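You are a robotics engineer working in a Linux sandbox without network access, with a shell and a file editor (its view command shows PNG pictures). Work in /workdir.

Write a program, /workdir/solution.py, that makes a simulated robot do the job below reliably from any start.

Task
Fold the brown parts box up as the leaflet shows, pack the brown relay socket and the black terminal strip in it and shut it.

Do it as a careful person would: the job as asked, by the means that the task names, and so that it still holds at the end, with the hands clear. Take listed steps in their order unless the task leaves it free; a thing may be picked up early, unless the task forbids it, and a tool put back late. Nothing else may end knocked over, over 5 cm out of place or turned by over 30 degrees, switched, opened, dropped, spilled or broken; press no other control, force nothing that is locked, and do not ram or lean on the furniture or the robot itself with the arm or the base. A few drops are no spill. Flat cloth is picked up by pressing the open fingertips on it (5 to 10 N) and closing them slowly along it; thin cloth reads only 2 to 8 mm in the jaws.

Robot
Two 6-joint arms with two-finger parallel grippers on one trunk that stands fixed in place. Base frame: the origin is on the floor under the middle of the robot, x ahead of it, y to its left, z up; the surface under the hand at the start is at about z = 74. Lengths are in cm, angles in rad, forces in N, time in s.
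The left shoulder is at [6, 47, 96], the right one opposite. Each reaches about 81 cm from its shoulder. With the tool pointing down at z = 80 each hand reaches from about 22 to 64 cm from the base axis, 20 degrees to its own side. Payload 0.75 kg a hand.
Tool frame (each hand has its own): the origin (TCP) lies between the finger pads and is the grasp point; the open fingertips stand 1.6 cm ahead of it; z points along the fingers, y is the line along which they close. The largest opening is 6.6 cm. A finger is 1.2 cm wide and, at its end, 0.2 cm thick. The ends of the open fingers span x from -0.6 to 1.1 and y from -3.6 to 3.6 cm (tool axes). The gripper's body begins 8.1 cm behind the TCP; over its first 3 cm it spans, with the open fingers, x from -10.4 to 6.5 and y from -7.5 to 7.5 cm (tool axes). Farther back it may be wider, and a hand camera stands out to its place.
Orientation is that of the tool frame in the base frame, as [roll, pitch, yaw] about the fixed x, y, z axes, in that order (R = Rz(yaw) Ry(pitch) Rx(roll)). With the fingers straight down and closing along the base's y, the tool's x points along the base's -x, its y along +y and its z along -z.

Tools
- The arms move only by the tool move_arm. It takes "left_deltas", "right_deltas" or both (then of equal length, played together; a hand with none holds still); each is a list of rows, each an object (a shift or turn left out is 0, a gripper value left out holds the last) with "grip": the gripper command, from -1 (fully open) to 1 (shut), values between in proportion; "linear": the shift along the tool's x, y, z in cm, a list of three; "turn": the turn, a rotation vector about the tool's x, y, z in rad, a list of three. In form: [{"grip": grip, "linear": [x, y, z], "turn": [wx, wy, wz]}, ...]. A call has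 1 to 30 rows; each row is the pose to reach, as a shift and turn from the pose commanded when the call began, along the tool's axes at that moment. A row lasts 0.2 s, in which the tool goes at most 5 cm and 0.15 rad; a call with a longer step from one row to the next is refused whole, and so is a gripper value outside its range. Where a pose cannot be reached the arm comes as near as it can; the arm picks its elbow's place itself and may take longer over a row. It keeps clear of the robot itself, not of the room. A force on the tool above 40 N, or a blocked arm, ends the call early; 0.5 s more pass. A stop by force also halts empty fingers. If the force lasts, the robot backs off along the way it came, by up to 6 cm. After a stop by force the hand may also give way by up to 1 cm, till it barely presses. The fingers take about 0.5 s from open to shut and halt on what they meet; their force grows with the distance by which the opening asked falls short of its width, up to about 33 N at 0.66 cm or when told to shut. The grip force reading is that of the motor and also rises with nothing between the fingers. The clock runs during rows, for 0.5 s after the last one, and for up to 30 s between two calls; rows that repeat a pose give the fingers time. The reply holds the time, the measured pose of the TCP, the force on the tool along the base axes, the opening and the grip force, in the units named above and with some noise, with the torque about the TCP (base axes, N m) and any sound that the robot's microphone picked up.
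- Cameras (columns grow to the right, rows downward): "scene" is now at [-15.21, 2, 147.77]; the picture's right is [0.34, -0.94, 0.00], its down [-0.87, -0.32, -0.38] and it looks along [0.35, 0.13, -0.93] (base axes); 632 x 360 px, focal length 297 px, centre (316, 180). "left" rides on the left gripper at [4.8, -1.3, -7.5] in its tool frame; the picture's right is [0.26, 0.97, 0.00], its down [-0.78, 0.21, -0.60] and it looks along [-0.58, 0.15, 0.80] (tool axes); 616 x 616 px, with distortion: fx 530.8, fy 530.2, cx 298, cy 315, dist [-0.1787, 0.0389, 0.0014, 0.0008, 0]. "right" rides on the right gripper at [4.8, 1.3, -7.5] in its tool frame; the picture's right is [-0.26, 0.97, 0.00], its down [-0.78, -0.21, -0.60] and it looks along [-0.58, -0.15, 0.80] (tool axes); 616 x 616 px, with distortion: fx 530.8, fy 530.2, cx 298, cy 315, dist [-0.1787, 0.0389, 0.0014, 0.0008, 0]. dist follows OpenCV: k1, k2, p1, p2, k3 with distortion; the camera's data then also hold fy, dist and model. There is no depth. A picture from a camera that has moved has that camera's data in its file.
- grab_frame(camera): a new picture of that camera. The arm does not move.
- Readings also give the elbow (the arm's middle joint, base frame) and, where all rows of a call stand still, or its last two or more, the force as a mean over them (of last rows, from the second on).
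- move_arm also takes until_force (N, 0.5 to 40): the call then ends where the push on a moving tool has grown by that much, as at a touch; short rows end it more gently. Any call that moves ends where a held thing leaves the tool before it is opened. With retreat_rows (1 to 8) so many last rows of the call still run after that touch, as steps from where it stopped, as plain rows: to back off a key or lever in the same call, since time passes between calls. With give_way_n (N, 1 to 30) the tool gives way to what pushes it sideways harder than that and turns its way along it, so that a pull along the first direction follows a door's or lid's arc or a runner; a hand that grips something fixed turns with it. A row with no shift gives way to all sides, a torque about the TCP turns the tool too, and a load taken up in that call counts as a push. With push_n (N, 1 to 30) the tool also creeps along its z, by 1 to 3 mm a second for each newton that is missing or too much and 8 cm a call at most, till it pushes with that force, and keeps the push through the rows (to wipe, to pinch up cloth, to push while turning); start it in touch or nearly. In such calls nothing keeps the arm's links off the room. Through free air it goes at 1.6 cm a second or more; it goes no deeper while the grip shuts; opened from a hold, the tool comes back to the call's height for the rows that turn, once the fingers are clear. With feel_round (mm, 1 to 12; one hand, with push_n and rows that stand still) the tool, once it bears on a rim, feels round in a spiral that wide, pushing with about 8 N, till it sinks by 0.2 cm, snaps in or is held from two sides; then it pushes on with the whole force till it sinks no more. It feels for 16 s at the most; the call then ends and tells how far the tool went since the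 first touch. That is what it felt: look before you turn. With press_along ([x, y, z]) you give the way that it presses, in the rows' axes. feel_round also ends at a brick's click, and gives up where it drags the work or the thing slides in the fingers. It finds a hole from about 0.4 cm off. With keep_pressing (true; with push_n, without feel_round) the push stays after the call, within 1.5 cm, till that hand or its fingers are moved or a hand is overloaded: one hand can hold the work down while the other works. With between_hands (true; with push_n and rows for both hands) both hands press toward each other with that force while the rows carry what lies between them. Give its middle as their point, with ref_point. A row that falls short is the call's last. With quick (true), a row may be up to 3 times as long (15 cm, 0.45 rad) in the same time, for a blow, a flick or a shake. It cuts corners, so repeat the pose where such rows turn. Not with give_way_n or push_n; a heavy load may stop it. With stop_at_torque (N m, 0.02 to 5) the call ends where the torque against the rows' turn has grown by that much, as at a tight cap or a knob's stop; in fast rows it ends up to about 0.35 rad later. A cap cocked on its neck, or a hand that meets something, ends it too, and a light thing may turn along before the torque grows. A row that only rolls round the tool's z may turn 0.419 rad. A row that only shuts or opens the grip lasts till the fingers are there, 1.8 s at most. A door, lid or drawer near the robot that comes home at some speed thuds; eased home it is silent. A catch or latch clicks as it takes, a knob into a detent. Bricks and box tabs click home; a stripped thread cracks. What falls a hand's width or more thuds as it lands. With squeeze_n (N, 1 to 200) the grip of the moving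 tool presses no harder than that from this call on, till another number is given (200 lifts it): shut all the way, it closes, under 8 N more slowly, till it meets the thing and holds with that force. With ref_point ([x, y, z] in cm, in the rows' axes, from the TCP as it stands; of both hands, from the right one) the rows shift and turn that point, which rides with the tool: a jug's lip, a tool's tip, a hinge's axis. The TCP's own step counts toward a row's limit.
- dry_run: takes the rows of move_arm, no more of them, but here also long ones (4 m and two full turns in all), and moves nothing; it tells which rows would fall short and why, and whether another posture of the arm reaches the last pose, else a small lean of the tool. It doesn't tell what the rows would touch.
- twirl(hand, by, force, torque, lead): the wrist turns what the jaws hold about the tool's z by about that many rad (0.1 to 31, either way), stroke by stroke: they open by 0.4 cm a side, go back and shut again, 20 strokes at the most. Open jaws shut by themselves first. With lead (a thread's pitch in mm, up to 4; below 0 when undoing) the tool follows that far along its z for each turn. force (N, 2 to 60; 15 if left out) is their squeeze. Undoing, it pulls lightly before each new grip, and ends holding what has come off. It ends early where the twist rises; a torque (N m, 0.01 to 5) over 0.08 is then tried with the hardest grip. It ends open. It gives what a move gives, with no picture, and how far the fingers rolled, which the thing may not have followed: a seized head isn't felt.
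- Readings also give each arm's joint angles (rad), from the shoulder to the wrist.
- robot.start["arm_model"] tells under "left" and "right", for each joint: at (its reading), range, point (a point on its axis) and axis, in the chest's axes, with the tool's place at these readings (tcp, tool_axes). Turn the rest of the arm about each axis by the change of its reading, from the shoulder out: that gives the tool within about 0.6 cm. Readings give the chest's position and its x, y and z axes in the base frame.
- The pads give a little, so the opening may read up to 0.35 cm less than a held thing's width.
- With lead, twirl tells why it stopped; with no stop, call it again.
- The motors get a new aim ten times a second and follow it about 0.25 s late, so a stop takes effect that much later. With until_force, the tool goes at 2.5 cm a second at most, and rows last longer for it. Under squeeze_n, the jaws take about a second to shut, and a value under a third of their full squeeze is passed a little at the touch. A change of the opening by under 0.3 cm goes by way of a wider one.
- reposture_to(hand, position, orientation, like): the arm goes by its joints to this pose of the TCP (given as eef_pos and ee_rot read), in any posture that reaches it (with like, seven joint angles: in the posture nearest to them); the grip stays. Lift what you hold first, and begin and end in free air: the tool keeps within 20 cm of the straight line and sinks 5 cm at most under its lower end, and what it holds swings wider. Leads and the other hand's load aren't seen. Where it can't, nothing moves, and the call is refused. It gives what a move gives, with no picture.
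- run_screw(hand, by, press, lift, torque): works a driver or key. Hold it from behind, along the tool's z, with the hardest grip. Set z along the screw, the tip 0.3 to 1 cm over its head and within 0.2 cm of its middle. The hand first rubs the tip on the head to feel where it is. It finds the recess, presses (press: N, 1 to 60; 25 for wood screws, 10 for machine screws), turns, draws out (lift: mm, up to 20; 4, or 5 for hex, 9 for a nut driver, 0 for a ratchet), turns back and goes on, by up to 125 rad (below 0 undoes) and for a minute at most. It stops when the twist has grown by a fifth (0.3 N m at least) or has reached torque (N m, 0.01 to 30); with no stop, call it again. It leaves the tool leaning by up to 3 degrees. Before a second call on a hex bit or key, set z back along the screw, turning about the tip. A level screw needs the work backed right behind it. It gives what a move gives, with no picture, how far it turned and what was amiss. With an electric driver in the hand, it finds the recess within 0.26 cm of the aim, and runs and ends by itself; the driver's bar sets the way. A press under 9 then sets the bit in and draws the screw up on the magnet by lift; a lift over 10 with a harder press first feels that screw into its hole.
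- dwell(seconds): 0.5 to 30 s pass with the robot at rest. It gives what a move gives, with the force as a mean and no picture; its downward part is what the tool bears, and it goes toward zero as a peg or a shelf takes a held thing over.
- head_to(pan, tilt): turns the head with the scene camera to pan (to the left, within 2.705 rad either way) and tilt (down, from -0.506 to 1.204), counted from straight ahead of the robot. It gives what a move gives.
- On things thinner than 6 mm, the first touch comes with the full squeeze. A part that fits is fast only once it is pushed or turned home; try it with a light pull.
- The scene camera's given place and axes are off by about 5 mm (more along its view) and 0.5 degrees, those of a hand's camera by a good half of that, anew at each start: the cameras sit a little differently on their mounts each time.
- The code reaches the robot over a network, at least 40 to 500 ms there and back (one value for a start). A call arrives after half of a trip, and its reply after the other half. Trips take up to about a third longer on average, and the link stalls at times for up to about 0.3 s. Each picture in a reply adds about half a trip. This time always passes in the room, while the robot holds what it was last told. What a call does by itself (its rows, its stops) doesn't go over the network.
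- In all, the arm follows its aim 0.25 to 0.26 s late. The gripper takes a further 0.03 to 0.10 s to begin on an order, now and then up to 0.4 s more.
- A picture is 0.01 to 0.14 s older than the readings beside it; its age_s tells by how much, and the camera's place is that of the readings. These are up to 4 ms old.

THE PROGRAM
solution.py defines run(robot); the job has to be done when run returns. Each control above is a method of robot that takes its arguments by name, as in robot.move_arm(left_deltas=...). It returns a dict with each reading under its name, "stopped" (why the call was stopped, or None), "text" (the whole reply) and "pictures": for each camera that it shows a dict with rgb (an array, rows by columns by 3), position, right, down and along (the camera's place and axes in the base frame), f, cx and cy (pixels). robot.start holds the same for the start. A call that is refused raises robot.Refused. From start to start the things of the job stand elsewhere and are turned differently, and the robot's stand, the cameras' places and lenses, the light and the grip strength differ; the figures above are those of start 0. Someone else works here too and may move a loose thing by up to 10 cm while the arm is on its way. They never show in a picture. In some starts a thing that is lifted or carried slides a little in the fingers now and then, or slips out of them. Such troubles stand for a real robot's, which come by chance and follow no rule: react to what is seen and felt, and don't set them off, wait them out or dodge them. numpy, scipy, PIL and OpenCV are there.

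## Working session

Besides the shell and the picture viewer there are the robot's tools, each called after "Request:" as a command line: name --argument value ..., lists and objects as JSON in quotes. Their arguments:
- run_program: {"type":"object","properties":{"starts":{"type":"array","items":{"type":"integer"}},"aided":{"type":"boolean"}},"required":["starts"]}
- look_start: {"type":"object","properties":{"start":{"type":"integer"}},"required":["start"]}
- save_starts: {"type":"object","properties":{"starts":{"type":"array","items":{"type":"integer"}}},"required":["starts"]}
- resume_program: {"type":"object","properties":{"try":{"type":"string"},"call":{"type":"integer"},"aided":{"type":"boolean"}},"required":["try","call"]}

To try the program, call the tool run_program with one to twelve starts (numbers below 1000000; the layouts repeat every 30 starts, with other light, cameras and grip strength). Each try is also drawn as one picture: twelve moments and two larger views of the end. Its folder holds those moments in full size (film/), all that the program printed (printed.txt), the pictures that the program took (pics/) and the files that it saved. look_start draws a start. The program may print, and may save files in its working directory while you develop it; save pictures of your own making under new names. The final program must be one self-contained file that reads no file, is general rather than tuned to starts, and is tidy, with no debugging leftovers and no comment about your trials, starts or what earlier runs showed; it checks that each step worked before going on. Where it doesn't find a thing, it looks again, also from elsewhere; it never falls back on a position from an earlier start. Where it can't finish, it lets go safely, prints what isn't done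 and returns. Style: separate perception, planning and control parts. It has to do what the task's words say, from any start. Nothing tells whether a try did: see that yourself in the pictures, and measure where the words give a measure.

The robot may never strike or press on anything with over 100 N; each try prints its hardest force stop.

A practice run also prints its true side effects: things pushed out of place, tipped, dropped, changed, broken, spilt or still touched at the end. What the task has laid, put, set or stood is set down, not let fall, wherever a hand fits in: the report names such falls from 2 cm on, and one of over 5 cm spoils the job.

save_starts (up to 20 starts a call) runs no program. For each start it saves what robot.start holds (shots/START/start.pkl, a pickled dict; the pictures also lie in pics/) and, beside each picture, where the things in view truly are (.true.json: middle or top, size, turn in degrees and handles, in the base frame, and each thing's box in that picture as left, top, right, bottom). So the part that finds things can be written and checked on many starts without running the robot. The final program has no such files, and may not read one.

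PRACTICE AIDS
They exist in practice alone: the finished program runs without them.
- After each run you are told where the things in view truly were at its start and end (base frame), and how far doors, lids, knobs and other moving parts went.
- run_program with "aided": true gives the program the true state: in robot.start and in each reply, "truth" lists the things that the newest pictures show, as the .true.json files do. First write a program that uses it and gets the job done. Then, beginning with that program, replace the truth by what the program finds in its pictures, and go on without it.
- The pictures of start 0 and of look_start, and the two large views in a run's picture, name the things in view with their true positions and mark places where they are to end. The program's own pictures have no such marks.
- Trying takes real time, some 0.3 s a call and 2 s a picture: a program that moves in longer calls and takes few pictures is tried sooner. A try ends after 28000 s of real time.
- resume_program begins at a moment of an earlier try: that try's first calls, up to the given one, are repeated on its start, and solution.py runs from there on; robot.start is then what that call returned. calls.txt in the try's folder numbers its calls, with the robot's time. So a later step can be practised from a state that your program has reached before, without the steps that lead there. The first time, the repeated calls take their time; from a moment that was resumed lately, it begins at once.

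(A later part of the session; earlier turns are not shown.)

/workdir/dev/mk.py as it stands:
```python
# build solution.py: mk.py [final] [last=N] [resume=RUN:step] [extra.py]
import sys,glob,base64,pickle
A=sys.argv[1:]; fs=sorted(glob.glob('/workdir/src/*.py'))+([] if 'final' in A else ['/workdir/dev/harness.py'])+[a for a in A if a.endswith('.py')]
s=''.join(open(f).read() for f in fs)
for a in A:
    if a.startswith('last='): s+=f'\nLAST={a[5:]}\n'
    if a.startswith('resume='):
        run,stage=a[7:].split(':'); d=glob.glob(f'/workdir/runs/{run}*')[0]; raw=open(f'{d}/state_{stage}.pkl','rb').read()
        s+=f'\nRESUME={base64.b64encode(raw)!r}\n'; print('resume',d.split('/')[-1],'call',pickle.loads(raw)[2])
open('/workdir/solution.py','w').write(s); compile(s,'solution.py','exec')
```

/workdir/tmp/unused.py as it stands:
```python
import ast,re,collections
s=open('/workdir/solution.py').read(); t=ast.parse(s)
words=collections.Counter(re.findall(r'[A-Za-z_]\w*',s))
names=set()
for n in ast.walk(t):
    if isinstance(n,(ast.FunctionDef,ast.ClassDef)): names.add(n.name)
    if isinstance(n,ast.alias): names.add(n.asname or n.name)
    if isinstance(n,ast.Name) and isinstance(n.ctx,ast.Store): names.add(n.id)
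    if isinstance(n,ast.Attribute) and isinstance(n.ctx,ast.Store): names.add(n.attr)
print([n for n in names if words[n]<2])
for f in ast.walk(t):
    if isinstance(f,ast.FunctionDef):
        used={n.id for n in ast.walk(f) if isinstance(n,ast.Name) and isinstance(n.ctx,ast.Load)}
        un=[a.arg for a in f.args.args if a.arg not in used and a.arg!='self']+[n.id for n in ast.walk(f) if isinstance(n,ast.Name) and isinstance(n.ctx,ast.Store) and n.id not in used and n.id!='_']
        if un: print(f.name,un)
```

```bash
cd /workdir && python3 dev/mk.py final && cp solution.py old/final_b.py && mkdir -p old/src12 && cp src/*.py old/src12/ && diff old/final_a.py solution.py; grep -n -i "truth\|inject\|harness\|open(\|pickle\|trial\b\|start [0-9]" solution.py; python3 tmp/unused.py
```

```text
730c730
<         self.roll, self.lid = (31.0, y), (35.5, y)
---
>         self.roll, self.lid, self.wing = (31.0, y), (35.5, y), (34.8, y)
1336c1336
<             steps += [('raising a side', partial(self.raise_side, side), partial(self.is_folded, ('side', side), 86), 6)]
---
>             steps += [('raising a side', partial(self.raise_side, side), partial(self.is_folded, ('side', side), 86), 8)]
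1531c1531
<             self.prise(side, (2.5, 3.2, 1.8, 3.7, 1.2, 2.8)[attempt])
---
>             self.prise(side, (2.5, 3.2, 1.8, 3.7, 1.2, 2.8, 4.2, 2.2)[attempt])
1730c1730,1731
<         self.bring(*self.places.lid, tolerance=1.5)
---
>         place, tolerance = (self.places.wing, 0.6) if attempt else (self.places.lid, 1.5)
>         self.bring(*place, tolerance=tolerance)
525:    return max(trials, key=lambda trial: sum(Edges(view, trial, 0.5, pieces).support.sum() for view in views))
['run']
calibrate ['attempt']
raise_front ['attempt']
raise_back ['attempt']
pack ['attempt']
```

Request:
run_program --starts '[124,125,126,127,128,129,130,133,136,138,141,146]' --aided false

```text
start 124: the program ran to its end; ended at 931 s after 386 calls; force stops 0; side effects: none; picture: runs/070_start124/film.png
truly, at the start (base frame, cm): brown parts box middle [31.4, -14.9, 74.1], turned 161.0 degrees; brown relay socket middle [31.9, 19.6, 75.9], turned 52.0 degrees; brown parts box inside top [31.4, -15.1, 74.3], turned 161.0 degrees; black terminal strip middle [39.3, 12.2, 75.9], turned 127.0 degrees; order board middle [35.9, 15.8, 74.5], turned 47.0 degrees; brown parts box inner wall middle [36.9, 0.7, 74.1], turned to -0.0 degrees (shut 90.0, open 0.0); brown parts box wall top middle [35.9, -2.1, 74.1], turned to -0.0 degrees (shut 90.0, open 0.0); brown parts box front wall middle [34.8, -5.0, 74.1], turned to -0.0 degrees (shut 90.0, open 0.0); brown parts box right front ear middle [23.5, -1.3, 74.1], turned to -0.0 degrees (shut 90.0, open 0.0); brown parts box back wall middle [28.0, -24.7, 74.1], turned to -0.0 degrees (shut 90.0, open 0.0); brown parts box left side middle [42.7, -18.8, 74.1], turned to -0.0 degrees (shut 90.0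, open 0.0); brown parts box right side middle [20.2, -11.0, 74.1], turned to -0.0 degrees (shut 90.0, open 0.0); brown parts box left back ear middle [39.3, -28.5, 74.1], turned to 0.0 degrees (shut 90.0, open 0.0); brown parts box left front ear middle [46.0, -9.1, 74.1], turned to -0.0 degrees (shut 90.0, open 0.0); brown parts box lid middle [24.7, -34.1, 74.1], turned to -0.0 degrees (shut 90.0, open 0.0); box leaflet middle [61.9, -18.3, 87.3], turned -91.0 degrees
truly, at the end (base frame, cm): brown relay socket middle [38.2, -9.0, 75.2], turned 3.0 degrees; order board middle [35.9, 15.8, 74.5], turned 47.0 degrees; folded blue t-shirt middle [40.1, 74.9, 76.9], turned -179.0 degrees; folded blue t-shirt middle [40.6, 74.3, 74.9], turned 179.0 degrees; brown parts box lid middle [35.0, -10.0, 79.3], turned to 94.7 degrees (shut 90.0, open 0.0); brown parts box right side middle [25.8, -9.3, 76.9], turned to 90.1 degrees (shut 90.0, open 0.0)
truly, parts that move: brown parts box inner wall turns from 90 (shut) to 0 (open) degrees: -0 at the start, -0 to 109.9 on the way, 86.4 at the end; brown parts box wall top turns from 90 (shut) to 0 (open) degrees: -0 at the start, -0.1 to 97.4 on the way, 92.9 at the end; brown parts box front wall turns from 90 (shut) to 0 (open) degrees: -0 at the start, -0.5 to 90.6 on the way, 89.5 at the end; brown parts box right front ear turns from 90 (shut) to 0 (open) degrees: -0 at the start, -73 to 147.8 on the way, 89.6 at the end; brown parts box back wall turns from 90 (shut) to 0 (open) degrees: -0 at the start, -1.1 to 90.5 on the way, 87.9 at the end; brown parts box left side turns from 90 (shut) to 0 (open) degrees: -0 at the start, -0 to 158.6 on the way, 89.7 at the end; brown parts box right side turns from 90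 (shut) to 0 (open) degrees: -0 at the start, -0 to 159.3 on the way, 90.1 at the end; brown parts box left back ear turns from 90 (shut) to 0 (open) degrees: 0 at the start, -65 to 154.8 on the way, 89.5 at the end
folding a wing: the right hand cannot reach
The box is folded, packed and shut.

start 125: the program ran to its end; ended at 920 s after 370 calls; force stops 0; side effects: none; picture: runs/070_start125/film.png
truly, at the start (base frame, cm): brown parts box middle [40.6, -14.4, 74.1], turned -149.0 degrees; brown relay socket middle [42.6, 21.6, 75.9], turned -143.0 degrees; brown parts box inside top [40.7, -14.5, 74.3], turned -149.0 degrees; black terminal strip middle [37.3, 30.6, 75.9], turned -68.0 degrees; brown parts box front wall middle [35.3, -5.4, 74.1], turned to -0.0 degrees (shut 90.0, open 0.0); brown parts box wall top middle [33.7, -2.7, 74.1], turned to -0.0 degrees (shut 90.0, open 0.0); brown parts box inner wall middle [32.2, -0.1, 74.1], turned to -0.0 degrees (shut 90.0, open 0.0); brown parts box right front ear middle [25.1, -11.6, 74.1], turned to -0.0 degrees (shut 90.0, open 0.0); brown parts box left front ear middle [45.6, 0.5, 74.1], turned to -0.0 degrees (shut 90.0, open 0.0); brown parts box right side middle [30.3, -20.4, 74.1], turned to -0.0 degrees (shut 90.0, open 0.0); brown parts box left side middle [50.9, -8.3, 74.1], turned to -0.0 degrees (shut 90.0, open 0.0); brown parts box back wall middle [45.9, -23.3, 74.1], turned to -0.0 degrees (shut 90.0, open 0.0); brown parts box right back ear middle [35.6, -29.3, 74.1], turned to 0.0 degrees (shut 90.0, open 0.0); brown parts box left back ear middle [56.1, -17.1, 74.1], turned to 0.0 degrees (shut 90.0, open 0.0); order board middle [39.6, 26.3, 74.5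], turned -148.0 degrees; brown parts box lid middle [51.0, -31.9, 74.1], turned to 0.0 degrees (shut 90.0, open 0.0)
truly, at the end (base frame, cm): brown parts box middle [35.2, -9.4, 74.1], turned 178.0 degrees; black terminal strip middle [38.7, -9.4, 75.2], turned -87.0 degrees; order board middle [39.6, 26.3, 74.5], turned -148.0 degrees; brown parts box left back ear middle [41.2, -16.9, 76.9], turned to 89.5 degrees (shut 90.0, open 0.0); brown parts box lid middle [35.2, -10.1, 79.3], turned to 94.8 degrees (shut 90.0, open 0.0); brown parts box right side middle [26.1, -9.1, 76.9], turned to 90.3 degrees (shut 90.0, open 0.0)
truly, parts that move: brown parts box front wall turns from 90 (shut) to 0 (open) degrees: -0 at the start, -3 to 90.8 on the way, 89.5 at the end; brown parts box wall top turns from 90 (shut) to 0 (open) degrees: -0 at the start, -0.2 to 97.5 on the way, 94 at the end; brown parts box inner wall turns from 90 (shut) to 0 (open) degrees: -0 at the start, -0 to 110.2 on the way, 85.2 at the end; brown parts box right front ear turns from 90 (shut) to 0 (open) degrees: -0 at the start, -68.6 to 149 on the way, 89.6 at the end; brown parts box left front ear turns from 90 (shut) to 0 (open) degrees: -0 at the start, -72.3 to 155.2 on the way, 89.6 at the end; brown parts box right side turns from 90 (shut) to 0 (open) degrees: -0 at the start, -0 to 157.9 on the way, 90.3 at the end; brown parts box left side turns from 90 (shut) to 0 (open) degrees: -0 at the start, -0 to 159.1 on the way, 89.7 at the end; brown parts box back wall turns from 90 (shut) to 0 (open) degrees: -0 at the start, -1.1 to 90.5 on the way, 87.9 at the end
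The box is folded, packed and shut.

start 126: the program ran to its end; ended at 922 s after 424 calls; force stops 0; side effects: none; picture: runs/070_start126/film.png
truly, at the start (base frame, cm): brown parts box middle [43.2, -24.5, 74.1], turned -165.0 degrees; brown relay socket middle [39.6, 6.3, 75.9], turned 136.0 degrees; brown parts box inside top [43.3, -24.6, 74.3], turned -165.0 degrees; black terminal strip middle [47.7, 12.9, 75.9], turned -149.0 degrees; brown parts box right side middle [31.7, -27.6, 74.1], turned to -0.0 degrees (shut 90.0, open 0.0); brown parts box right front ear middle [29.1, -17.7, 74.1], turned to -0.0 degrees (shut 90.0, open 0.0); order board middle [43.8, 9.9, 74.5], turned 131.0 degrees; brown parts box front wall middle [40.5, -14.4, 74.1], turned to -0.0 degrees (shut 90.0, open 0.0); brown parts box right back ear middle [34.4, -37.5, 74.1], turned to 0.0 degrees (shut 90.0, open 0.0); brown parts box wall top middle [39.7, -11.4, 74.1], turned to -0.0 degrees (shut 90.0, open 0.0); brown parts box inner wall middle [38.9, -8.5, 74.1], turned to -0.0 degrees (shut 90.0, open 0.0); brown parts box back wall middle [46.0, -34.5, 74.1], turned to -0.0 degrees (shut 90.0, open 0.0); brown parts box left side middle [54.7, -21.3, 74.1], turned to -0.0 degrees (shut 90.0, open 0.0); brown parts box left front ear middle [52.0, -11.4, 74.1], turned to -0.0 degrees (shut 90.0, open 0.0); brown parts box right lid wing middle [38.2, -47.2, 74.1], turned to 0.0 degrees (shut 90.0, open 0.0); brown parts box left back ear middle [57.4, -31.2, 74.1], turned to 0.0 degrees (shut 90.0, open 0.0)
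truly, at the end (base frame, cm): brown parts box middle [35.0, -12.4, 74.1], turned -179.0 degrees; brown relay socket middle [31.8, -11.8, 75.2], turned 90.0 degrees; brown parts box inside top [35.0, -12.6, 74.3], turned -179.0 degrees; black terminal strip middle [47.7, 12.9, 75.9], turned -149.0 degrees; brown parts box lid flap middle [35.5, -31.3, 91.2], turned to 53.8 degrees (shut 90.0, open 0.0); brown parts box right lid wing middle [26.8, -27.1, 84.4], turned to 92.3 degrees (shut 90.0, open 0.0); brown parts box lid middle [35.4, -28.5, 83.0], turned to 29.2 degrees (shut 90.0, open 0.0); brown parts box left lid wing middle [44.0, -26.7, 84.4], turned to 91.9 degrees (shut 90.0, open 0.0); brown parts box right back ear middle [29.0, -19.9, 76.9], turned to 90.2 degrees (shut 90.0, open 0.0); brown parts box back wall middle [35.3, -22.5, 75.5], turned to 29.7 degrees (shut 90.0, open 0.0); folded blue t-shirt middle [45.1, 69.9, 76.9], turned -179.0 degrees; brown parts box left back ear middle [41.4, -19.6, 76.8], turned to 89.9 degrees (shut 90.0, open 0.0); folded blue t-shirt middle [45.6, 69.3, 74.9], turned 179.0 degrees; brown parts box right side middle [25.9, -12.6, 76.9], turned to 89.9 degrees (shut 90.0, open 0.0)
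truly, parts that move: brown parts box right side turns from 90 (shut) to 0 (open) degrees: -0 at the start, -0 to 158.5 on the way, 89.9 at the end; brown parts box right front ear turns from 90 (shut) to 0 (open) degrees: -0 at the start, -65.5 to 149.4 on the way, 89.6 at the end; brown parts box front wall turns from 90 (shut) to 0 (open) degrees: -0 at the start, -0.1 to 90.5 on the way, 89.5 at the end; brown parts box right back ear turns from 90 (shut) to 0 (open) degrees: 0 at the start, -62.6 to 152.4 on the way, 90.2 at the end; brown parts box wall top turns from 90 (shut) to 0 (open) degrees: -0 at the start, -0.1 to 97.3 on the way, 93.4 at the end; brown parts box inner wall turns from 90 (shut) to 0 (open) degrees: -0 at the start, -0 to 109.4 on the way, 85.8 at the end; brown parts box back wall turns from 90 (shut) to 0 (open) degrees: -0 at the start, -1.2 to 48.5 on the way, 29.7 at the end; brown parts box left side turns from 90 (shut) to 0 (open) degrees: -0 at the start, -0 to 158.9 on the way, 91.3 at the end
raising a side: it has sprung flat again
packing a part: it is out of reach
packing a part: it is out of reach
packing a part: it is out of reach
packing a part: it is out of reach
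packing a part: it is out of reach
packing a part: it is out of reach
Not done: packing a part, shutting the lid

start 127: the program ran to its end; ended at 766 s after 360 calls; force stops 0; side effects: none; picture: runs/070_start127/film.png
truly, at the start (base frame, cm): brown parts box middle [41.4, -9.9, 74.1], turned 169.0 degrees; brown relay socket middle [49.5, 32.6, 75.9], turned -3.0 degrees; brown parts box inside top [41.3, -10.0, 74.3], turned 169.0 degrees; black terminal strip middle [47.8, 22.3, 75.9], turned 72.0 degrees; brown parts box right side middle [29.7, -7.6, 74.1], turned to -0.0 degrees (shut 90.0, open 0.0); brown parts box right back ear middle [27.8, -17.7, 74.1], turned to 0.0 degrees (shut 90.0, open 0.0); brown parts box right front ear middle [31.6, 2.4, 74.1], turned to -0.0 degrees (shut 90.0, open 0.0); brown parts box inner wall middle [44.5, 6.4, 74.1], turned to -0.0 degrees (shut 90.0, open 0.0); brown parts box wall top middle [43.9, 3.4, 74.1], turned to -0.0 degrees (shut 90.0, open 0.0); brown parts box back wall middle [39.4, -20.1, 74.1], turned to -0.0 degrees (shut 90.0, open 0.0); brown parts box front wall middle [43.3, 0.4, 74.1], turned to -0.0 degrees (shut 90.0, open 0.0); order board middle [48.8, 27.2, 74.5], turned -8.0 degrees; brown parts box right lid wing middle [26.9, -28.1, 74.1], turned to 0.0 degrees (shut 90.0, open 0.0); brown parts box lid middle [37.6, -29.8, 74.1], turned to 0.0 degrees (shut 90.0, open 0.0); brown parts box left side middle [53.1, -12.1, 74.1], turned to -0.0 degrees (shut 90.0, open 0.0); brown parts box left back ear middle [51.2, -22.2, 74.1], turned to 0.0 degrees (shut 90.0, open 0.0)
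truly, at the end (base frame, cm): brown relay socket middle [39.4, -8.6, 75.2], turned -89.0 degrees; order board middle [48.8, 27.2, 74.5], turned -8.0 degrees; brown parts box back wall middle [36.1, -17.1, 76.9], turned to 87.9 degrees (shut 90.0, open 0.0); brown parts box lid middle [36.3, -10.0, 79.3], turned to 94.8 degrees (shut 90.0, open 0.0); brown parts box right side middle [27.2, -9.0, 76.9], turned to 89.9 degrees (shut 90.0, open 0.0)
truly, parts that move: brown parts box right side turns from 90 (shut) to 0 (open) degrees: -0 at the start, -0 to 157.1 on the way, 89.9 at the end; brown parts box right back ear turns from 90 (shut) to 0 (open) degrees: 0 at the start, -62.5 to 153 on the way, 89.5 at the end; brown parts box right front ear turns from 90 (shut) to 0 (open) degrees: -0 at the start, -66 to 149.5 on the way, 89.6 at the end; brown parts box inner wall turns from 90 (shut) to 0 (open) degrees: -0 at the start, -0 to 109.9 on the way, 85.2 at the end; brown parts box wall top turns from 90 (shut) to 0 (open) degrees: -0 at the start, -0.2 to 97.5 on the way, 94 at the end; brown parts box back wall turns from 90 (shut) to 0 (open) degrees: -0 at the start, -1.7 to 90.5 on the way, 87.9 at the end; brown parts box front wall turns from 90 (shut) to 0 (open) degrees: -0 at the start, -1.4 to 90.5 on the way, 89.5 at the end; brown parts box right lid wing turns from 90 (shut) to 0 (open) degrees: 0 at the start, 0 to 153.3 on the way, 91.1 at the end
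The box is folded, packed and shut.

start 128: the program ran to its end; ended at 817 s after 395 calls; force stops 0; side effects: none; picture: runs/070_start128/film.png
truly, at the start (base frame, cm): brown parts box middle [28.9, -5.2, 74.1], turned 157.0 degrees; brown relay socket middle [42.3, 22.4, 75.9], turned -177.0 degrees; brown parts box inside top [28.8, -5.4, 74.3], turned 157.0 degrees; black terminal strip middle [42.9, 32.8, 75.9], turned -102.0 degrees; order board middle [42.5, 27.9, 74.5], turned 178.0 degrees; brown parts box back wall middle [24.8, -14.8, 74.1], turned to -0.0 degrees (shut 90.0, open 0.0); brown parts box inner wall middle [35.3, 10.0, 74.1], turned to -0.0 degrees (shut 90.0, open 0.0); brown parts box wall top middle [34.1, 7.2, 74.1], turned to -0.0 degrees (shut 90.0, open 0.0); brown parts box left side middle [39.9, -9.9, 74.1], turned to -0.0 degrees (shut 90.0, open 0.0); brown parts box front wall middle [32.9, 4.4, 74.1], turned to -0.0 degrees (shut 90.0, open 0.0); brown parts box left back ear middle [35.8, -19.3, 74.1], turned to 0.0 degrees (shut 90.0, open 0.0); brown parts box right front ear middle [21.9, 8.8, 74.1], turned to -0.0 degrees (shut 90.0, open 0.0); brown parts box lid middle [21.0, -24.0, 74.1], turned to -0.0 degrees (shut 90.0, open 0.0); brown parts box left front ear middle [43.8, -0.4, 74.1], turned to -0.0 degrees (shut 90.0, open 0.0); brown parts box left lid wing middle [30.8, -28.5, 74.1], turned to 0.0 degrees (shut 90.0, open 0.0); brown parts box lid flap middle [17.3, -32.7, 74.1], turned to 0.0 degrees (shut 90.0, open 0.0)
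truly, at the end (base frame, cm): black terminal strip middle [39.3, -9.2, 75.2], turned 179.0 degrees; order board middle [42.5, 27.9, 74.5], turned 178.0 degrees; brown parts box lid middle [35.9, -10.1, 79.3], turned to 94.8 degrees (shut 90.0, open 0.0); brown parts box right side middle [26.8, -9.0, 76.9], turned to 90.1 degrees (shut 90.0, open 0.0)
truly, parts that move: brown parts box back wall turns from 90 (shut) to 0 (open) degrees: -0 at the start, -1.5 to 90.5 on the way, 87.9 at the end; brown parts box inner wall turns from 90 (shut) to 0 (open) degrees: -0 at the start, -0 to 109.8 on the way, 84.7 at the end; brown parts box wall top turns from 90 (shut) to 0 (open) degrees: -0 at the start, -0.2 to 97.5 on the way, 94.5 at the end; brown parts box left side turns from 90 (shut) to 0 (open) degrees: -0 at the start, -0 to 158.6 on the way, 89.8 at the end; brown parts box front wall turns from 90 (shut) to 0 (open) degrees: -0 at the start, -1.4 to 90.5 on the way, 89.5 at the end; brown parts box left back ear turns from 90 (shut) to 0 (open) degrees: 0 at the start, -65.8 to 154.5 on the way, 89.5 at the end; brown parts box right front ear turns from 90 (shut) to 0 (open) degrees: -0 at the start, -70.4 to 151.8 on the way, 89.6 at the end; brown parts box lid turns from 90 (shut) to 0 (open) degrees: -0 at the start, -0.4 to 94.9 on the way, 94.8 at the end
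raising a side: it has sprung flat again
The box is folded, packed and shut.

start 129: the program ran to its end; ended at 723 s after 345 calls; force stops 0; side effects: none; picture: runs/070_start129/film.png
truly, at the start (base frame, cm): brown parts box middle [39.1, -10.1, 74.1], turned -178.0 degrees; brown relay socket middle [35.8, 28.0, 75.9], turned 42.0 degrees; brown parts box inside top [39.2, -10.2, 74.3], turned -178.0 degrees; black terminal strip middle [41.9, 19.5, 75.9], turned 117.0 degrees; order board middle [39.2, 23.6, 74.5], turned 37.0 degrees; brown parts box inner wall middle [38.5, 6.5, 74.1], turned to -0.0 degrees (shut 90.0, open 0.0); brown parts box right side middle [27.2, -10.5, 74.1], turned to -0.0 degrees (shut 90.0, open 0.0); brown parts box wall top middle [38.6, 3.4, 74.1], turned to -0.0 degrees (shut 90.0, open 0.0); brown parts box right back ear middle [27.6, -20.8, 74.1], turned to 0.0 degrees (shut 90.0, open 0.0); brown parts box back wall middle [39.5, -20.5, 74.1], turned to -0.0 degrees (shut 90.0, open 0.0); brown parts box front wall middle [38.7, 0.4, 74.1], turned to -0.0 degrees (shut 90.0, open 0.0); brown parts box right front ear middle [26.9, -0.3, 74.1], turned to -0.0 degrees (shut 90.0, open 0.0); brown parts box left front ear middle [50.6, 0.6, 74.1], turned to -0.0 degrees (shut 90.0, open 0.0); brown parts box left side middle [51.1, -9.6, 74.1], turned to -0.0 degrees (shut 90.0, open 0.0); brown parts box left back ear middle [51.4, -19.9, 74.1], turned to 0.0 degrees (shut 90.0, open 0.0); brown parts box lid middle [39.9, -30.4, 74.1], turned to 0.0 degrees (shut 90.0, open 0.0)
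truly, at the end (base frame, cm): brown relay socket middle [39.3, -8.8, 75.2], turned 1.0 degrees; order board middle [39.2, 23.6, 74.5], turned 37.0 degrees; brown parts box lid middle [36.1, -9.8, 79.3], turned to 94.6 degrees (shut 90.0, open 0.0); folded blue t-shirt middle [40.1, 79.9, 76.9], turned -179.0 degrees; brown parts box right side middle [26.9, -9.2, 76.9], turned to 90.0 degrees (shut 90.0, open 0.0)
truly, parts that move: brown parts box inner wall turns from 90 (shut) to 0 (open) degrees: -0 at the start, -0 to 109.9 on the way, 85.2 at the end; brown parts box right side turns from 90 (shut) to 0 (open) degrees: -0 at the start, -0 to 158.9 on the way, 90 at the end; brown parts box wall top turns from 90 (shut) to 0 (open) degrees: -0 at the start, -0.1 to 97.4 on the way, 94 at the end; brown parts box right back ear turns from 90 (shut) to 0 (open) degrees: 0 at the start, -34.1 to 150.4 on the way, 89.5 at the end; brown parts box back wall turns from 90 (shut) to 0 (open) degrees: -0 at the start, -1.3 to 90.5 on the way, 87.8 at the end; brown parts box front wall turns from 90 (shut) to 0 (open) degrees: -0 at the start, -0.4 to 90.5 on the way, 89.5 at the end; brown parts box right front ear turns from 90 (shut) to 0 (open) degrees: -0 at the start, -71.6 to 149.7 on the way, 89.6 at the end; brown parts box left front ear turns from 90 (shut) to 0 (open) degrees: -0 at the start, -69.3 to 153.8 on the way, 89.6 at the end
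The box is folded, packed and shut.

start 130: the program ran to its end; ended at 793 s after 382 calls; force stops 0; side effects: none; picture: runs/070_start130/film.png
truly, at the start (base frame, cm): brown parts box middle [34.9, 1.8, 74.1], turned 165.0 degrees; brown relay socket middle [41.7, 29.0, 75.9], turned 106.0 degrees; brown parts box inside top [34.9, 1.7, 74.3], turned 165.0 degrees; black terminal strip middle [52.0, 30.7, 75.9], turned -179.0 degrees; brown parts box back wall middle [32.3, -8.3, 74.1], turned to -0.0 degrees (shut 90.0, open 0.0); order board middle [47.1, 30.0, 74.5], turned 101.0 degrees; brown parts box left side middle [46.5, -1.2, 74.1], turned to -0.0 degrees (shut 90.0, open 0.0); brown parts box left back ear middle [43.9, -11.1, 74.1], turned to 0.0 degrees (shut 90.0, open 0.0); brown parts box right side middle [23.4, 4.8, 74.1], turned to -0.0 degrees (shut 90.0, open 0.0); brown parts box right back ear middle [20.8, -5.1, 74.1], turned to 0.0 degrees (shut 90.0, open 0.0); brown parts box front wall middle [37.6, 11.9, 74.1], turned to -0.0 degrees (shut 90.0, open 0.0); brown parts box inner wall middle [39.1, 17.9, 74.1], turned to -0.0 degrees (shut 90.0, open 0.0); brown parts box lid middle [29.8, -17.8, 74.1], turned to 0.0 degrees (shut 90.0, open 0.0); brown parts box wall top middle [38.3, 14.9, 74.1], turned to -0.0 degrees (shut 90.0, open 0.0); brown parts box left front ear middle [49.0, 8.8, 74.1], turned to -0.0 degrees (shut 90.0, open 0.0); brown parts box left lid wing middle [40.2, -20.9, 74.1], turned to 0.0 degrees (shut 90.0, open 0.0)
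truly, at the end (base frame, cm): black terminal strip middle [39.5, -8.7, 75.2], turned 92.0 degrees; order board middle [47.1, 30.0, 74.5], turned 101.0 degrees; brown parts box lid middle [36.3, -9.9, 79.3], turned to 94.8 degrees (shut 90.0, open 0.0); brown parts box right side middle [27.1, -9.4, 76.9], turned to 90.3 degrees (shut 90.0, open 0.0)
truly, parts that move: brown parts box back wall turns from 90 (shut) to 0 (open) degrees: -0 at the start, -1.6 to 90.5 on the way, 87.9 at the end; brown parts box left side turns from 90 (shut) to 0 (open) degrees: -0 at the start, -0 to 159.3 on the way, 89.7 at the end; brown parts box left back ear turns from 90 (shut) to 0 (open) degrees: 0 at the start, -65.9 to 156.2 on the way, 89.8 at the end; brown parts box right side turns from 90 (shut) to 0 (open) degrees: -0 at the start, -0 to 158.6 on the way, 90.3 at the end; brown parts box right back ear turns from 90 (shut) to 0 (open) degrees: 0 at the start, -65.1 to 151.3 on the way, 89.5 at the end; brown parts box front wall turns from 90 (shut) to 0 (open) degrees: -0 at the start, -1.3 to 90.7 on the way, 89.5 at the end; brown parts box inner wall turns from 90 (shut) to 0 (open) degrees: -0 at the start, -0 to 109.5 on the way, 85.7 at the end; brown parts box lid turns from 90 (shut) to 0 (open) degrees: 0 at the start, -0.5 to 94.8 on the way, 94.8 at the end
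The box is folded, packed and shut.

start 133: the program ran to its end; ended at 733 s after 344 calls; force stops 0; side effects: none; picture: runs/070_start133/film.png
truly, at the start (base frame, cm): brown parts box middle [39.7, -21.1, 74.1], turned 174.0 degrees; brown relay socket middle [43.7, 13.7, 75.9], turned -137.0 degrees; brown parts box inside top [39.7, -21.3, 74.3], turned 174.0 degrees; black terminal strip middle [37.4, 22.1, 75.9], turned -62.0 degrees; brown parts box back wall middle [38.5, -31.5, 74.1], turned to -0.0 degrees (shut 90.0, open 0.0); brown parts box left side middle [51.6, -22.4, 74.1], turned to -0.0 degrees (shut 90.0, open 0.0); order board middle [40.3, 18.0, 74.5], turned -142.0 degrees; brown parts box left back ear middle [50.4, -32.6, 74.1], turned to 0.0 degrees (shut 90.0, open 0.0); brown parts box front wall middle [40.9, -10.7, 74.1], turned to -0.0 degrees (shut 90.0, open 0.0); brown parts box right side middle [27.9, -19.8, 74.1], turned to -0.0 degrees (shut 90.0, open 0.0); brown parts box right back ear middle [26.7, -29.9, 74.1], turned to 0.0 degrees (shut 90.0, open 0.0); brown parts box wall top middle [41.2, -7.7, 74.1], turned to -0.0 degrees (shut 90.0, open 0.0); brown parts box left front ear middle [52.7, -12.2, 74.1], turned to -0.0 degrees (shut 90.0, open 0.0); brown parts box lid middle [37.4, -41.3, 74.1], turned to 0.0 degrees (shut 90.0, open 0.0); brown parts box right front ear middle [29.0, -9.6, 74.1], turned to -0.0 degrees (shut 90.0, open 0.0); brown parts box inner wall middle [41.6, -4.6, 74.1], turned to -0.0 degrees (shut 90.0, open 0.0)
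truly, at the end (base frame, cm): brown parts box middle [35.4, -9.3, 74.1], turned -179.0 degrees; black terminal strip middle [38.9, -8.7, 75.2], turned -80.0 degrees; order board middle [40.3, 18.1, 74.5], turned -142.0 degrees; folded blue t-shirt middle [50.2, 69.9, 76.9], turned -179.0 degrees; brown parts box lid middle [35.4, -10.0, 79.3], turned to 94.7 degrees (shut 90.0, open 0.0); folded blue t-shirt middle [50.6, 69.3, 74.9], turned 179.0 degrees; brown parts box right side middle [26.3, -9.5, 76.9], turned to 90.2 degrees (shut 90.0, open 0.0)
truly, parts that move: brown parts box back wall turns from 90 (shut) to 0 (open) degrees: -0 at the start, -1.6 to 90.5 on the way, 87.9 at the end; brown parts box left side turns from 90 (shut) to 0 (open) degrees: -0 at the start, -0 to 159.1 on the way, 89.7 at the end; brown parts box left back ear turns from 90 (shut) to 0 (open) degrees: 0 at the start, -65.4 to 154.8 on the way, 89.5 at the end; brown parts box front wall turns from 90 (shut) to 0 (open) degrees: -0 at the start, -0.4 to 90.6 on the way, 89.5 at the end; brown parts box right side turns from 90 (shut) to 0 (open) degrees: -0 at the start, -0 to 158.6 on the way, 90.2 at the end; brown parts box right back ear turns from 90 (shut) to 0 (open) degrees: 0 at the start, -65.2 to 153.9 on the way, 89.6 at the end; brown parts box wall top turns from 90 (shut) to 0 (open) degrees: -0 at the start, -0.2 to 97.7 on the way, 92.4 at the end; brown parts box left front ear turns from 90 (shut) to 0 (open) degrees: -0 at the start, -72.2 to 151.9 on the way, 89.6 at the end
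The box is folded, packed and shut.

start 136: the program ran to its end; ended at 961 s after 402 calls; force stops 0; side effects: none; picture: runs/070_start136/film.png
truly, at the start (base frame, cm): brown parts box middle [40.3, -22.3, 74.1], turned 158.0 degrees; brown relay socket middle [56.3, 16.4, 75.9], turned -91.0 degrees; brown parts box inside top [40.2, -22.5, 74.3], turned 158.0 degrees; black terminal strip middle [46.0, 17.8, 75.9], turned -16.0 degrees; brown parts box right side middle [29.2, -17.9, 74.1], turned to -0.0 degrees (shut 90.0, open 0.0); brown parts box back wall middle [36.3, -32.0, 74.1], turned to -0.0 degrees (shut 90.0, open 0.0); brown parts box front wall middle [44.2, -12.7, 74.1], turned to -0.0 degrees (shut 90.0, open 0.0); brown parts box right back ear middle [25.4, -27.4, 74.1], turned to 0.0 degrees (shut 90.0, open 0.0); brown parts box right front ear middle [33.1, -8.4, 74.1], turned to -0.0 degrees (shut 90.0, open 0.0); order board middle [50.9, 17.0, 74.5], turned -96.0 degrees; brown parts box wall top middle [45.3, -9.8, 74.1], turned to -0.0 degrees (shut 90.0, open 0.0); brown parts box inner wall middle [46.5, -7.0, 74.1], turned to -0.0 degrees (shut 90.0, open 0.0); brown parts box left side middle [51.3, -26.8, 74.1], turned to -0.0 degrees (shut 90.0, open 0.0); brown parts box left back ear middle [47.4, -36.3, 74.1], turned to 0.0 degrees (shut 90.0, open 0.0); brown parts box left front ear middle [55.1, -17.3, 74.1], turned to -0.0 degrees (shut 90.0, open 0.0); brown parts box lid middle [32.6, -41.2, 74.1], turned to 0.0 degrees (shut 90.0, open 0.0)
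truly, at the end (base frame, cm): brown relay socket middle [38.6, -8.9, 75.2], turned -179.0 degrees; folded blue t-shirt middle [45.2, 69.9, 76.9], turned -179.0 degrees; folded blue t-shirt middle [45.6, 69.3, 74.9], turned 179.0 degrees; brown parts box lid middle [35.3, -10.0, 79.3], turned to 94.7 degrees (shut 90.0, open 0.0); brown parts box right side middle [26.2, -9.3, 76.9], turned to 90.2 degrees (shut 90.0, open 0.0)
truly, parts that move: brown parts box right side turns from 90 (shut) to 0 (open) degrees: -0 at the start, -0 to 158.5 on the way, 90.2 at the end; brown parts box back wall turns from 90 (shut) to 0 (open) degrees: -0 at the start, -1.6 to 90.5 on the way, 87.9 at the end; brown parts box front wall turns from 90 (shut) to 0 (open) degrees: -0 at the start, -1.5 to 90.5 on the way, 89.5 at the end; brown parts box right back ear turns from 90 (shut) to 0 (open) degrees: 0 at the start, -36.4 to 150.4 on the way, 89.5 at the end; brown parts box right front ear turns from 90 (shut) to 0 (open) degrees: -0 at the start, -70.5 to 148.1 on the way, 89.6 at the end; brown parts box wall top turns from 90 (shut) to 0 (open) degrees: -0 at the start, -0.1 to 97.4 on the way, 94.3 at the end; brown parts box inner wall turns from 90 (shut) to 0 (open) degrees: -0 at the start, -0 to 109.7 on the way, 84.9 at the end; brown parts box left side turns from 90 (shut) to 0 (open) degrees: -0 at the start, -0 to 158.4 on the way, 89.8 at the end
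lining the blank up: a move ended early: out of reach
raising a side: it has sprung flat again
The box is folded, packed and shut.

start 138: the program ran to its end; ended at 951 s after 409 calls; force stops 1, the hardest at 40 N; side effects: none; picture: runs/070_start138/film.png
truly, at the start (base frame, cm): brown parts box middle [29.1, -6.0, 74.1], turned -147.0 degrees; brown relay socket middle [35.1, 24.2, 75.9], turned 98.0 degrees; brown parts box inside top [29.2, -6.1, 74.3], turned -147.0 degrees; black terminal strip middle [45.5, 24.6, 75.9], turned 173.0 degrees; brown parts box front wall middle [23.5, 2.8, 74.1], turned to -0.0 degrees (shut 90.0, open 0.0); brown parts box back wall middle [34.7, -14.7, 74.1], turned to -0.0 degrees (shut 90.0, open 0.0); brown parts box right side middle [19.0, -12.4, 74.1], turned to -0.0 degrees (shut 90.0, open 0.0); brown parts box left side middle [39.1, 0.5, 74.1], turned to -0.0 degrees (shut 90.0, open 0.0); brown parts box left front ear middle [33.6, 9.1, 74.1], turned to -0.0 degrees (shut 90.0, open 0.0); brown parts box wall top middle [21.8, 5.4, 74.1], turned to -0.0 degrees (shut 90.0, open 0.0); order board middle [40.6, 24.6, 74.5], turned 93.0 degrees; brown parts box right back ear middle [24.6, -21.0, 74.1], turned to 0.0 degrees (shut 90.0, open 0.0); brown parts box inner wall middle [20.2, 8.0, 74.1], turned to -0.0 degrees (shut 90.0, open 0.0); brown parts box left back ear middle [44.6, -8.2, 74.1], turned to 0.0 degrees (shut 90.0, open 0.0); brown parts box lid middle [40.0, -23.1, 74.1], turned to 0.0 degrees (shut 90.0, open 0.0); brown parts box right lid wing middle [31.1, -29.2, 74.1], turned to 0.0 degrees (shut 90.0, open 0.0)
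truly, at the end (base frame, cm): black terminal strip middle [39.5, -9.0, 75.2], turned 90.0 degrees; order board middle [40.5, 24.6, 74.5], turned 93.0 degrees; brown parts box lid middle [36.4, -9.8, 79.3], turned to 94.8 degrees (shut 90.0, open 0.0); brown parts box right side middle [27.2, -9.4, 76.9], turned to 90.0 degrees (shut 90.0, open 0.0)
truly, parts that move: brown parts box front wall turns from 90 (shut) to 0 (open) degrees: -0 at the start, -2.2 to 90.5 on the way, 89.5 at the end; brown parts box back wall turns from 90 (shut) to 0 (open) degrees: -0 at the start, -1.6 to 90.5 on the way, 87.9 at the end; brown parts box right side turns from 90 (shut) to 0 (open) degrees: -0 at the start, -0 to 159.1 on the way, 90 at the end; brown parts box left side turns from 90 (shut) to 0 (open) degrees: -0 at the start, -0 to 158.2 on the way, 89.8 at the end; brown parts box left front ear turns from 90 (shut) to 0 (open) degrees: -0 at the start, -69.5 to 153.7 on the way, 89.6 at the end; brown parts box wall top turns from 90 (shut) to 0 (open) degrees: -0 at the start, -0.2 to 97.2 on the way, 94.4 at the end; brown parts box right back ear turns from 90 (shut) to 0 (open) degrees: 0 at the start, -63.1 to 152.1 on the way, 89.5 at the end; brown parts box inner wall turns from 90 (shut) to 0 (open) degrees: -0 at the start, -0 to 109.7 on the way, 84.8 at the end
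lining the blank up: a move ended early: stopped in row 4 (left hand): the force on the tool passed its limit at 40 N (the readings are from after the stop); the commanded pose is now the measured one
lining the blank up: the left hand cannot reach
The box is folded, packed and shut.

start 141: the program ran to its end; ended at 840 s after 382 calls; force stops 0; side effects: none; picture: runs/070_start141/film.png
truly, at the start (base frame, cm): brown parts box middle [39.1, -23.4, 74.1], turned -165.0 degrees; brown relay socket middle [45.0, 10.8, 75.9], turned 158.0 degrees; brown parts box inside top [39.2, -23.6, 74.3], turned -165.0 degrees; black terminal strip middle [50.0, 20.0, 75.9], turned -127.0 degrees; brown parts box right side middle [27.6, -26.6, 74.1], turned to -0.0 degrees (shut 90.0, open 0.0); brown parts box front wall middle [36.4, -13.4, 74.1], turned to -0.0 degrees (shut 90.0, open 0.0); brown parts box right front ear middle [25.0, -16.7, 74.1], turned to -0.0 degrees (shut 90.0, open 0.0); brown parts box wall top middle [35.6, -10.4, 74.1], turned to -0.0 degrees (shut 90.0, open 0.0); brown parts box back wall middle [41.9, -33.5, 74.1], turned to -0.0 degrees (shut 90.0, open 0.0); brown parts box right back ear middle [30.3, -36.5, 74.1], turned to 0.0 degrees (shut 90.0, open 0.0); brown parts box inner wall middle [34.8, -7.5, 74.1], turned to -0.0 degrees (shut 90.0, open 0.0); brown parts box left side middle [50.6, -20.3, 74.1], turned to -0.0 degrees (shut 90.0, open 0.0); brown parts box left front ear middle [47.9, -10.4, 74.1], turned to -0.0 degrees (shut 90.0, open 0.0); brown parts box left back ear middle [53.3, -30.2, 74.1], turned to 0.0 degrees (shut 90.0, open 0.0); brown parts box lid middle [44.4, -43.1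, 74.1], turned to 0.0 degrees (shut 90.0, open 0.0); brown parts box right lid wing middle [34.1, -46.2, 74.1], turned to 0.0 degrees (shut 90.0, open 0.0)
truly, at the end (base frame, cm): black terminal strip middle [39.0, -9.0, 75.2], turned 178.0 degrees; folded blue t-shirt middle [50.2, 69.9, 76.9], turned -179.0 degrees; folded blue t-shirt middle [50.6, 69.3, 74.9], turned 179.0 degrees; brown parts box lid middle [35.9, -9.7, 79.4], turned to 94.5 degrees (shut 90.0, open 0.0); order board middle [47.5, 15.7, 74.5], turned 153.0 degrees; brown parts box right side middle [26.7, -8.9, 76.9], turned to 89.9 degrees (shut 90.0, open 0.0)
truly, parts that move: brown parts box right side turns from 90 (shut) to 0 (open) degrees: -0 at the start, -0 to 158.5 on the way, 89.9 at the end; brown parts box front wall turns from 90 (shut) to 0 (open) degrees: -0 at the start, -0.9 to 90.5 on the way, 89.5 at the end; brown parts box right front ear turns from 90 (shut) to 0 (open) degrees: -0 at the start, -70.6 to 150.8 on the way, 89.6 at the end; brown parts box wall top turns from 90 (shut) to 0 (open) degrees: -0 at the start, -0.1 to 97.7 on the way, 94.4 at the end; brown parts box back wall turns from 90 (shut) to 0 (open) degrees: -0 at the start, -0.5 to 90.5 on the way, 87.8 at the end; brown parts box right back ear turns from 90 (shut) to 0 (open) degrees: 0 at the start, -61.9 to 146 on the way, 89.5 at the end; brown parts box inner wall turns from 90 (shut) to 0 (open) degrees: -0 at the start, -0 to 108.8 on the way, 85 at the end; brown parts box left side turns from 90 (shut) to 0 (open) degrees: -0 at the start, -0 to 158.2 on the way, 89.8 at the end
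The box is folded, packed and shut.

start 146: the program ran to its end; ended at 786 s after 404 calls; force stops 0; side effects: none; picture: runs/070_start146/film.png
truly, at the start (base frame, cm): brown parts box middle [44.0, -20.6, 74.1], turned 170.0 degrees; brown relay socket middle [57.8, 24.1, 75.9], turned 55.0 degrees; brown parts box inside top [44.0, -20.7, 74.3], turned 170.0 degrees; black terminal strip middle [65.7, 17.2, 75.9], turned 130.0 degrees; folded blue t-shirt middle [50.1, 74.9, 76.9], turned -179.0 degrees; folded blue t-shirt middle [50.6, 74.3, 74.9], turned 179.0 degrees; brown parts box right side middle [32.3, -18.5, 74.1], turned to -0.0 degrees (shut 90.0, open 0.0); brown parts box right back ear middle [30.5, -28.6, 74.1], turned to 0.0 degrees (shut 90.0, open 0.0); brown parts box right front ear middle [34.1, -8.4, 74.1], turned to -0.0 degrees (shut 90.0, open 0.0); brown parts box back wall middle [42.2, -30.8, 74.1], turned to -0.0 degrees (shut 90.0, open 0.0); brown parts box front wall middle [45.8, -10.3, 74.1], turned to -0.0 degrees (shut 90.0, open 0.0); brown parts box wall top middle [46.4, -7.2, 74.1], turned to -0.0 degrees (shut 90.0, open 0.0); brown parts box inner wall middle [46.9, -4.2, 74.1], turned to -0.0 degrees (shut 90.0, open 0.0); brown parts box left side middle [55.8, -22.6, 74.1], turned to -0.0 degrees (shut 90.0, open 0.0); brown parts box right lid wing middle [29.8, -39.0, 74.1], turned to 0.0 degrees (shut 90.0, open 0.0); brown parts box lid middle [40.5, -40.6, 74.1], turned to 0.0 degrees (shut 90.0, open 0.0)
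truly, at the end (base frame, cm): black terminal strip middle [39.8, -8.8, 75.2], turned 91.0 degrees; brown parts box lid middle [36.3, -9.7, 79.3], turned to 94.8 degrees (shut 90.0, open 0.0); brown parts box right side middle [27.1, -9.3, 76.9], turned to 89.9 degrees (shut 90.0, open 0.0); folded blue t-shirt middle [50.1, 74.9, 76.9], turned -179.0 degrees
truly, parts that move: brown parts box right side turns from 90 (shut) to 0 (open) degrees: -0 at the start, -0 to 158.3 on the way, 89.9 at the end; brown parts box right back ear turns from 90 (shut) to 0 (open) degrees: 0 at the start, -36.6 to 152.5 on the way, 89.5 at the end; brown parts box right front ear turns from 90 (shut) to 0 (open) degrees: -0 at the start, -69.7 to 148.1 on the way, 89.6 at the end; brown parts box back wall turns from 90 (shut) to 0 (open) degrees: -0 at the start, -1.2 to 90.5 on the way, 87.9 at the end; brown parts box front wall turns from 90 (shut) to 0 (open) degrees: -0 at the start, -0.1 to 90.5 on the way, 89.5 at the end; brown parts box wall top turns from 90 (shut) to 0 (open) degrees: -0 at the start, -0.2 to 97.6 on the way, 94.1 at the end; brown parts box inner wall turns from 90 (shut) to 0 (open) degrees: -0 at the start, -0 to 109.7 on the way, 85.1 at the end; brown parts box left side turns from 90 (shut) to 0 (open) degrees: -0 at the start, -0 to 158.8 on the way, 89.8 at the end
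lining the blank up: a move ended early: out of reach
raising a side: it has sprung flat again
The box is folded, packed and shut.
```

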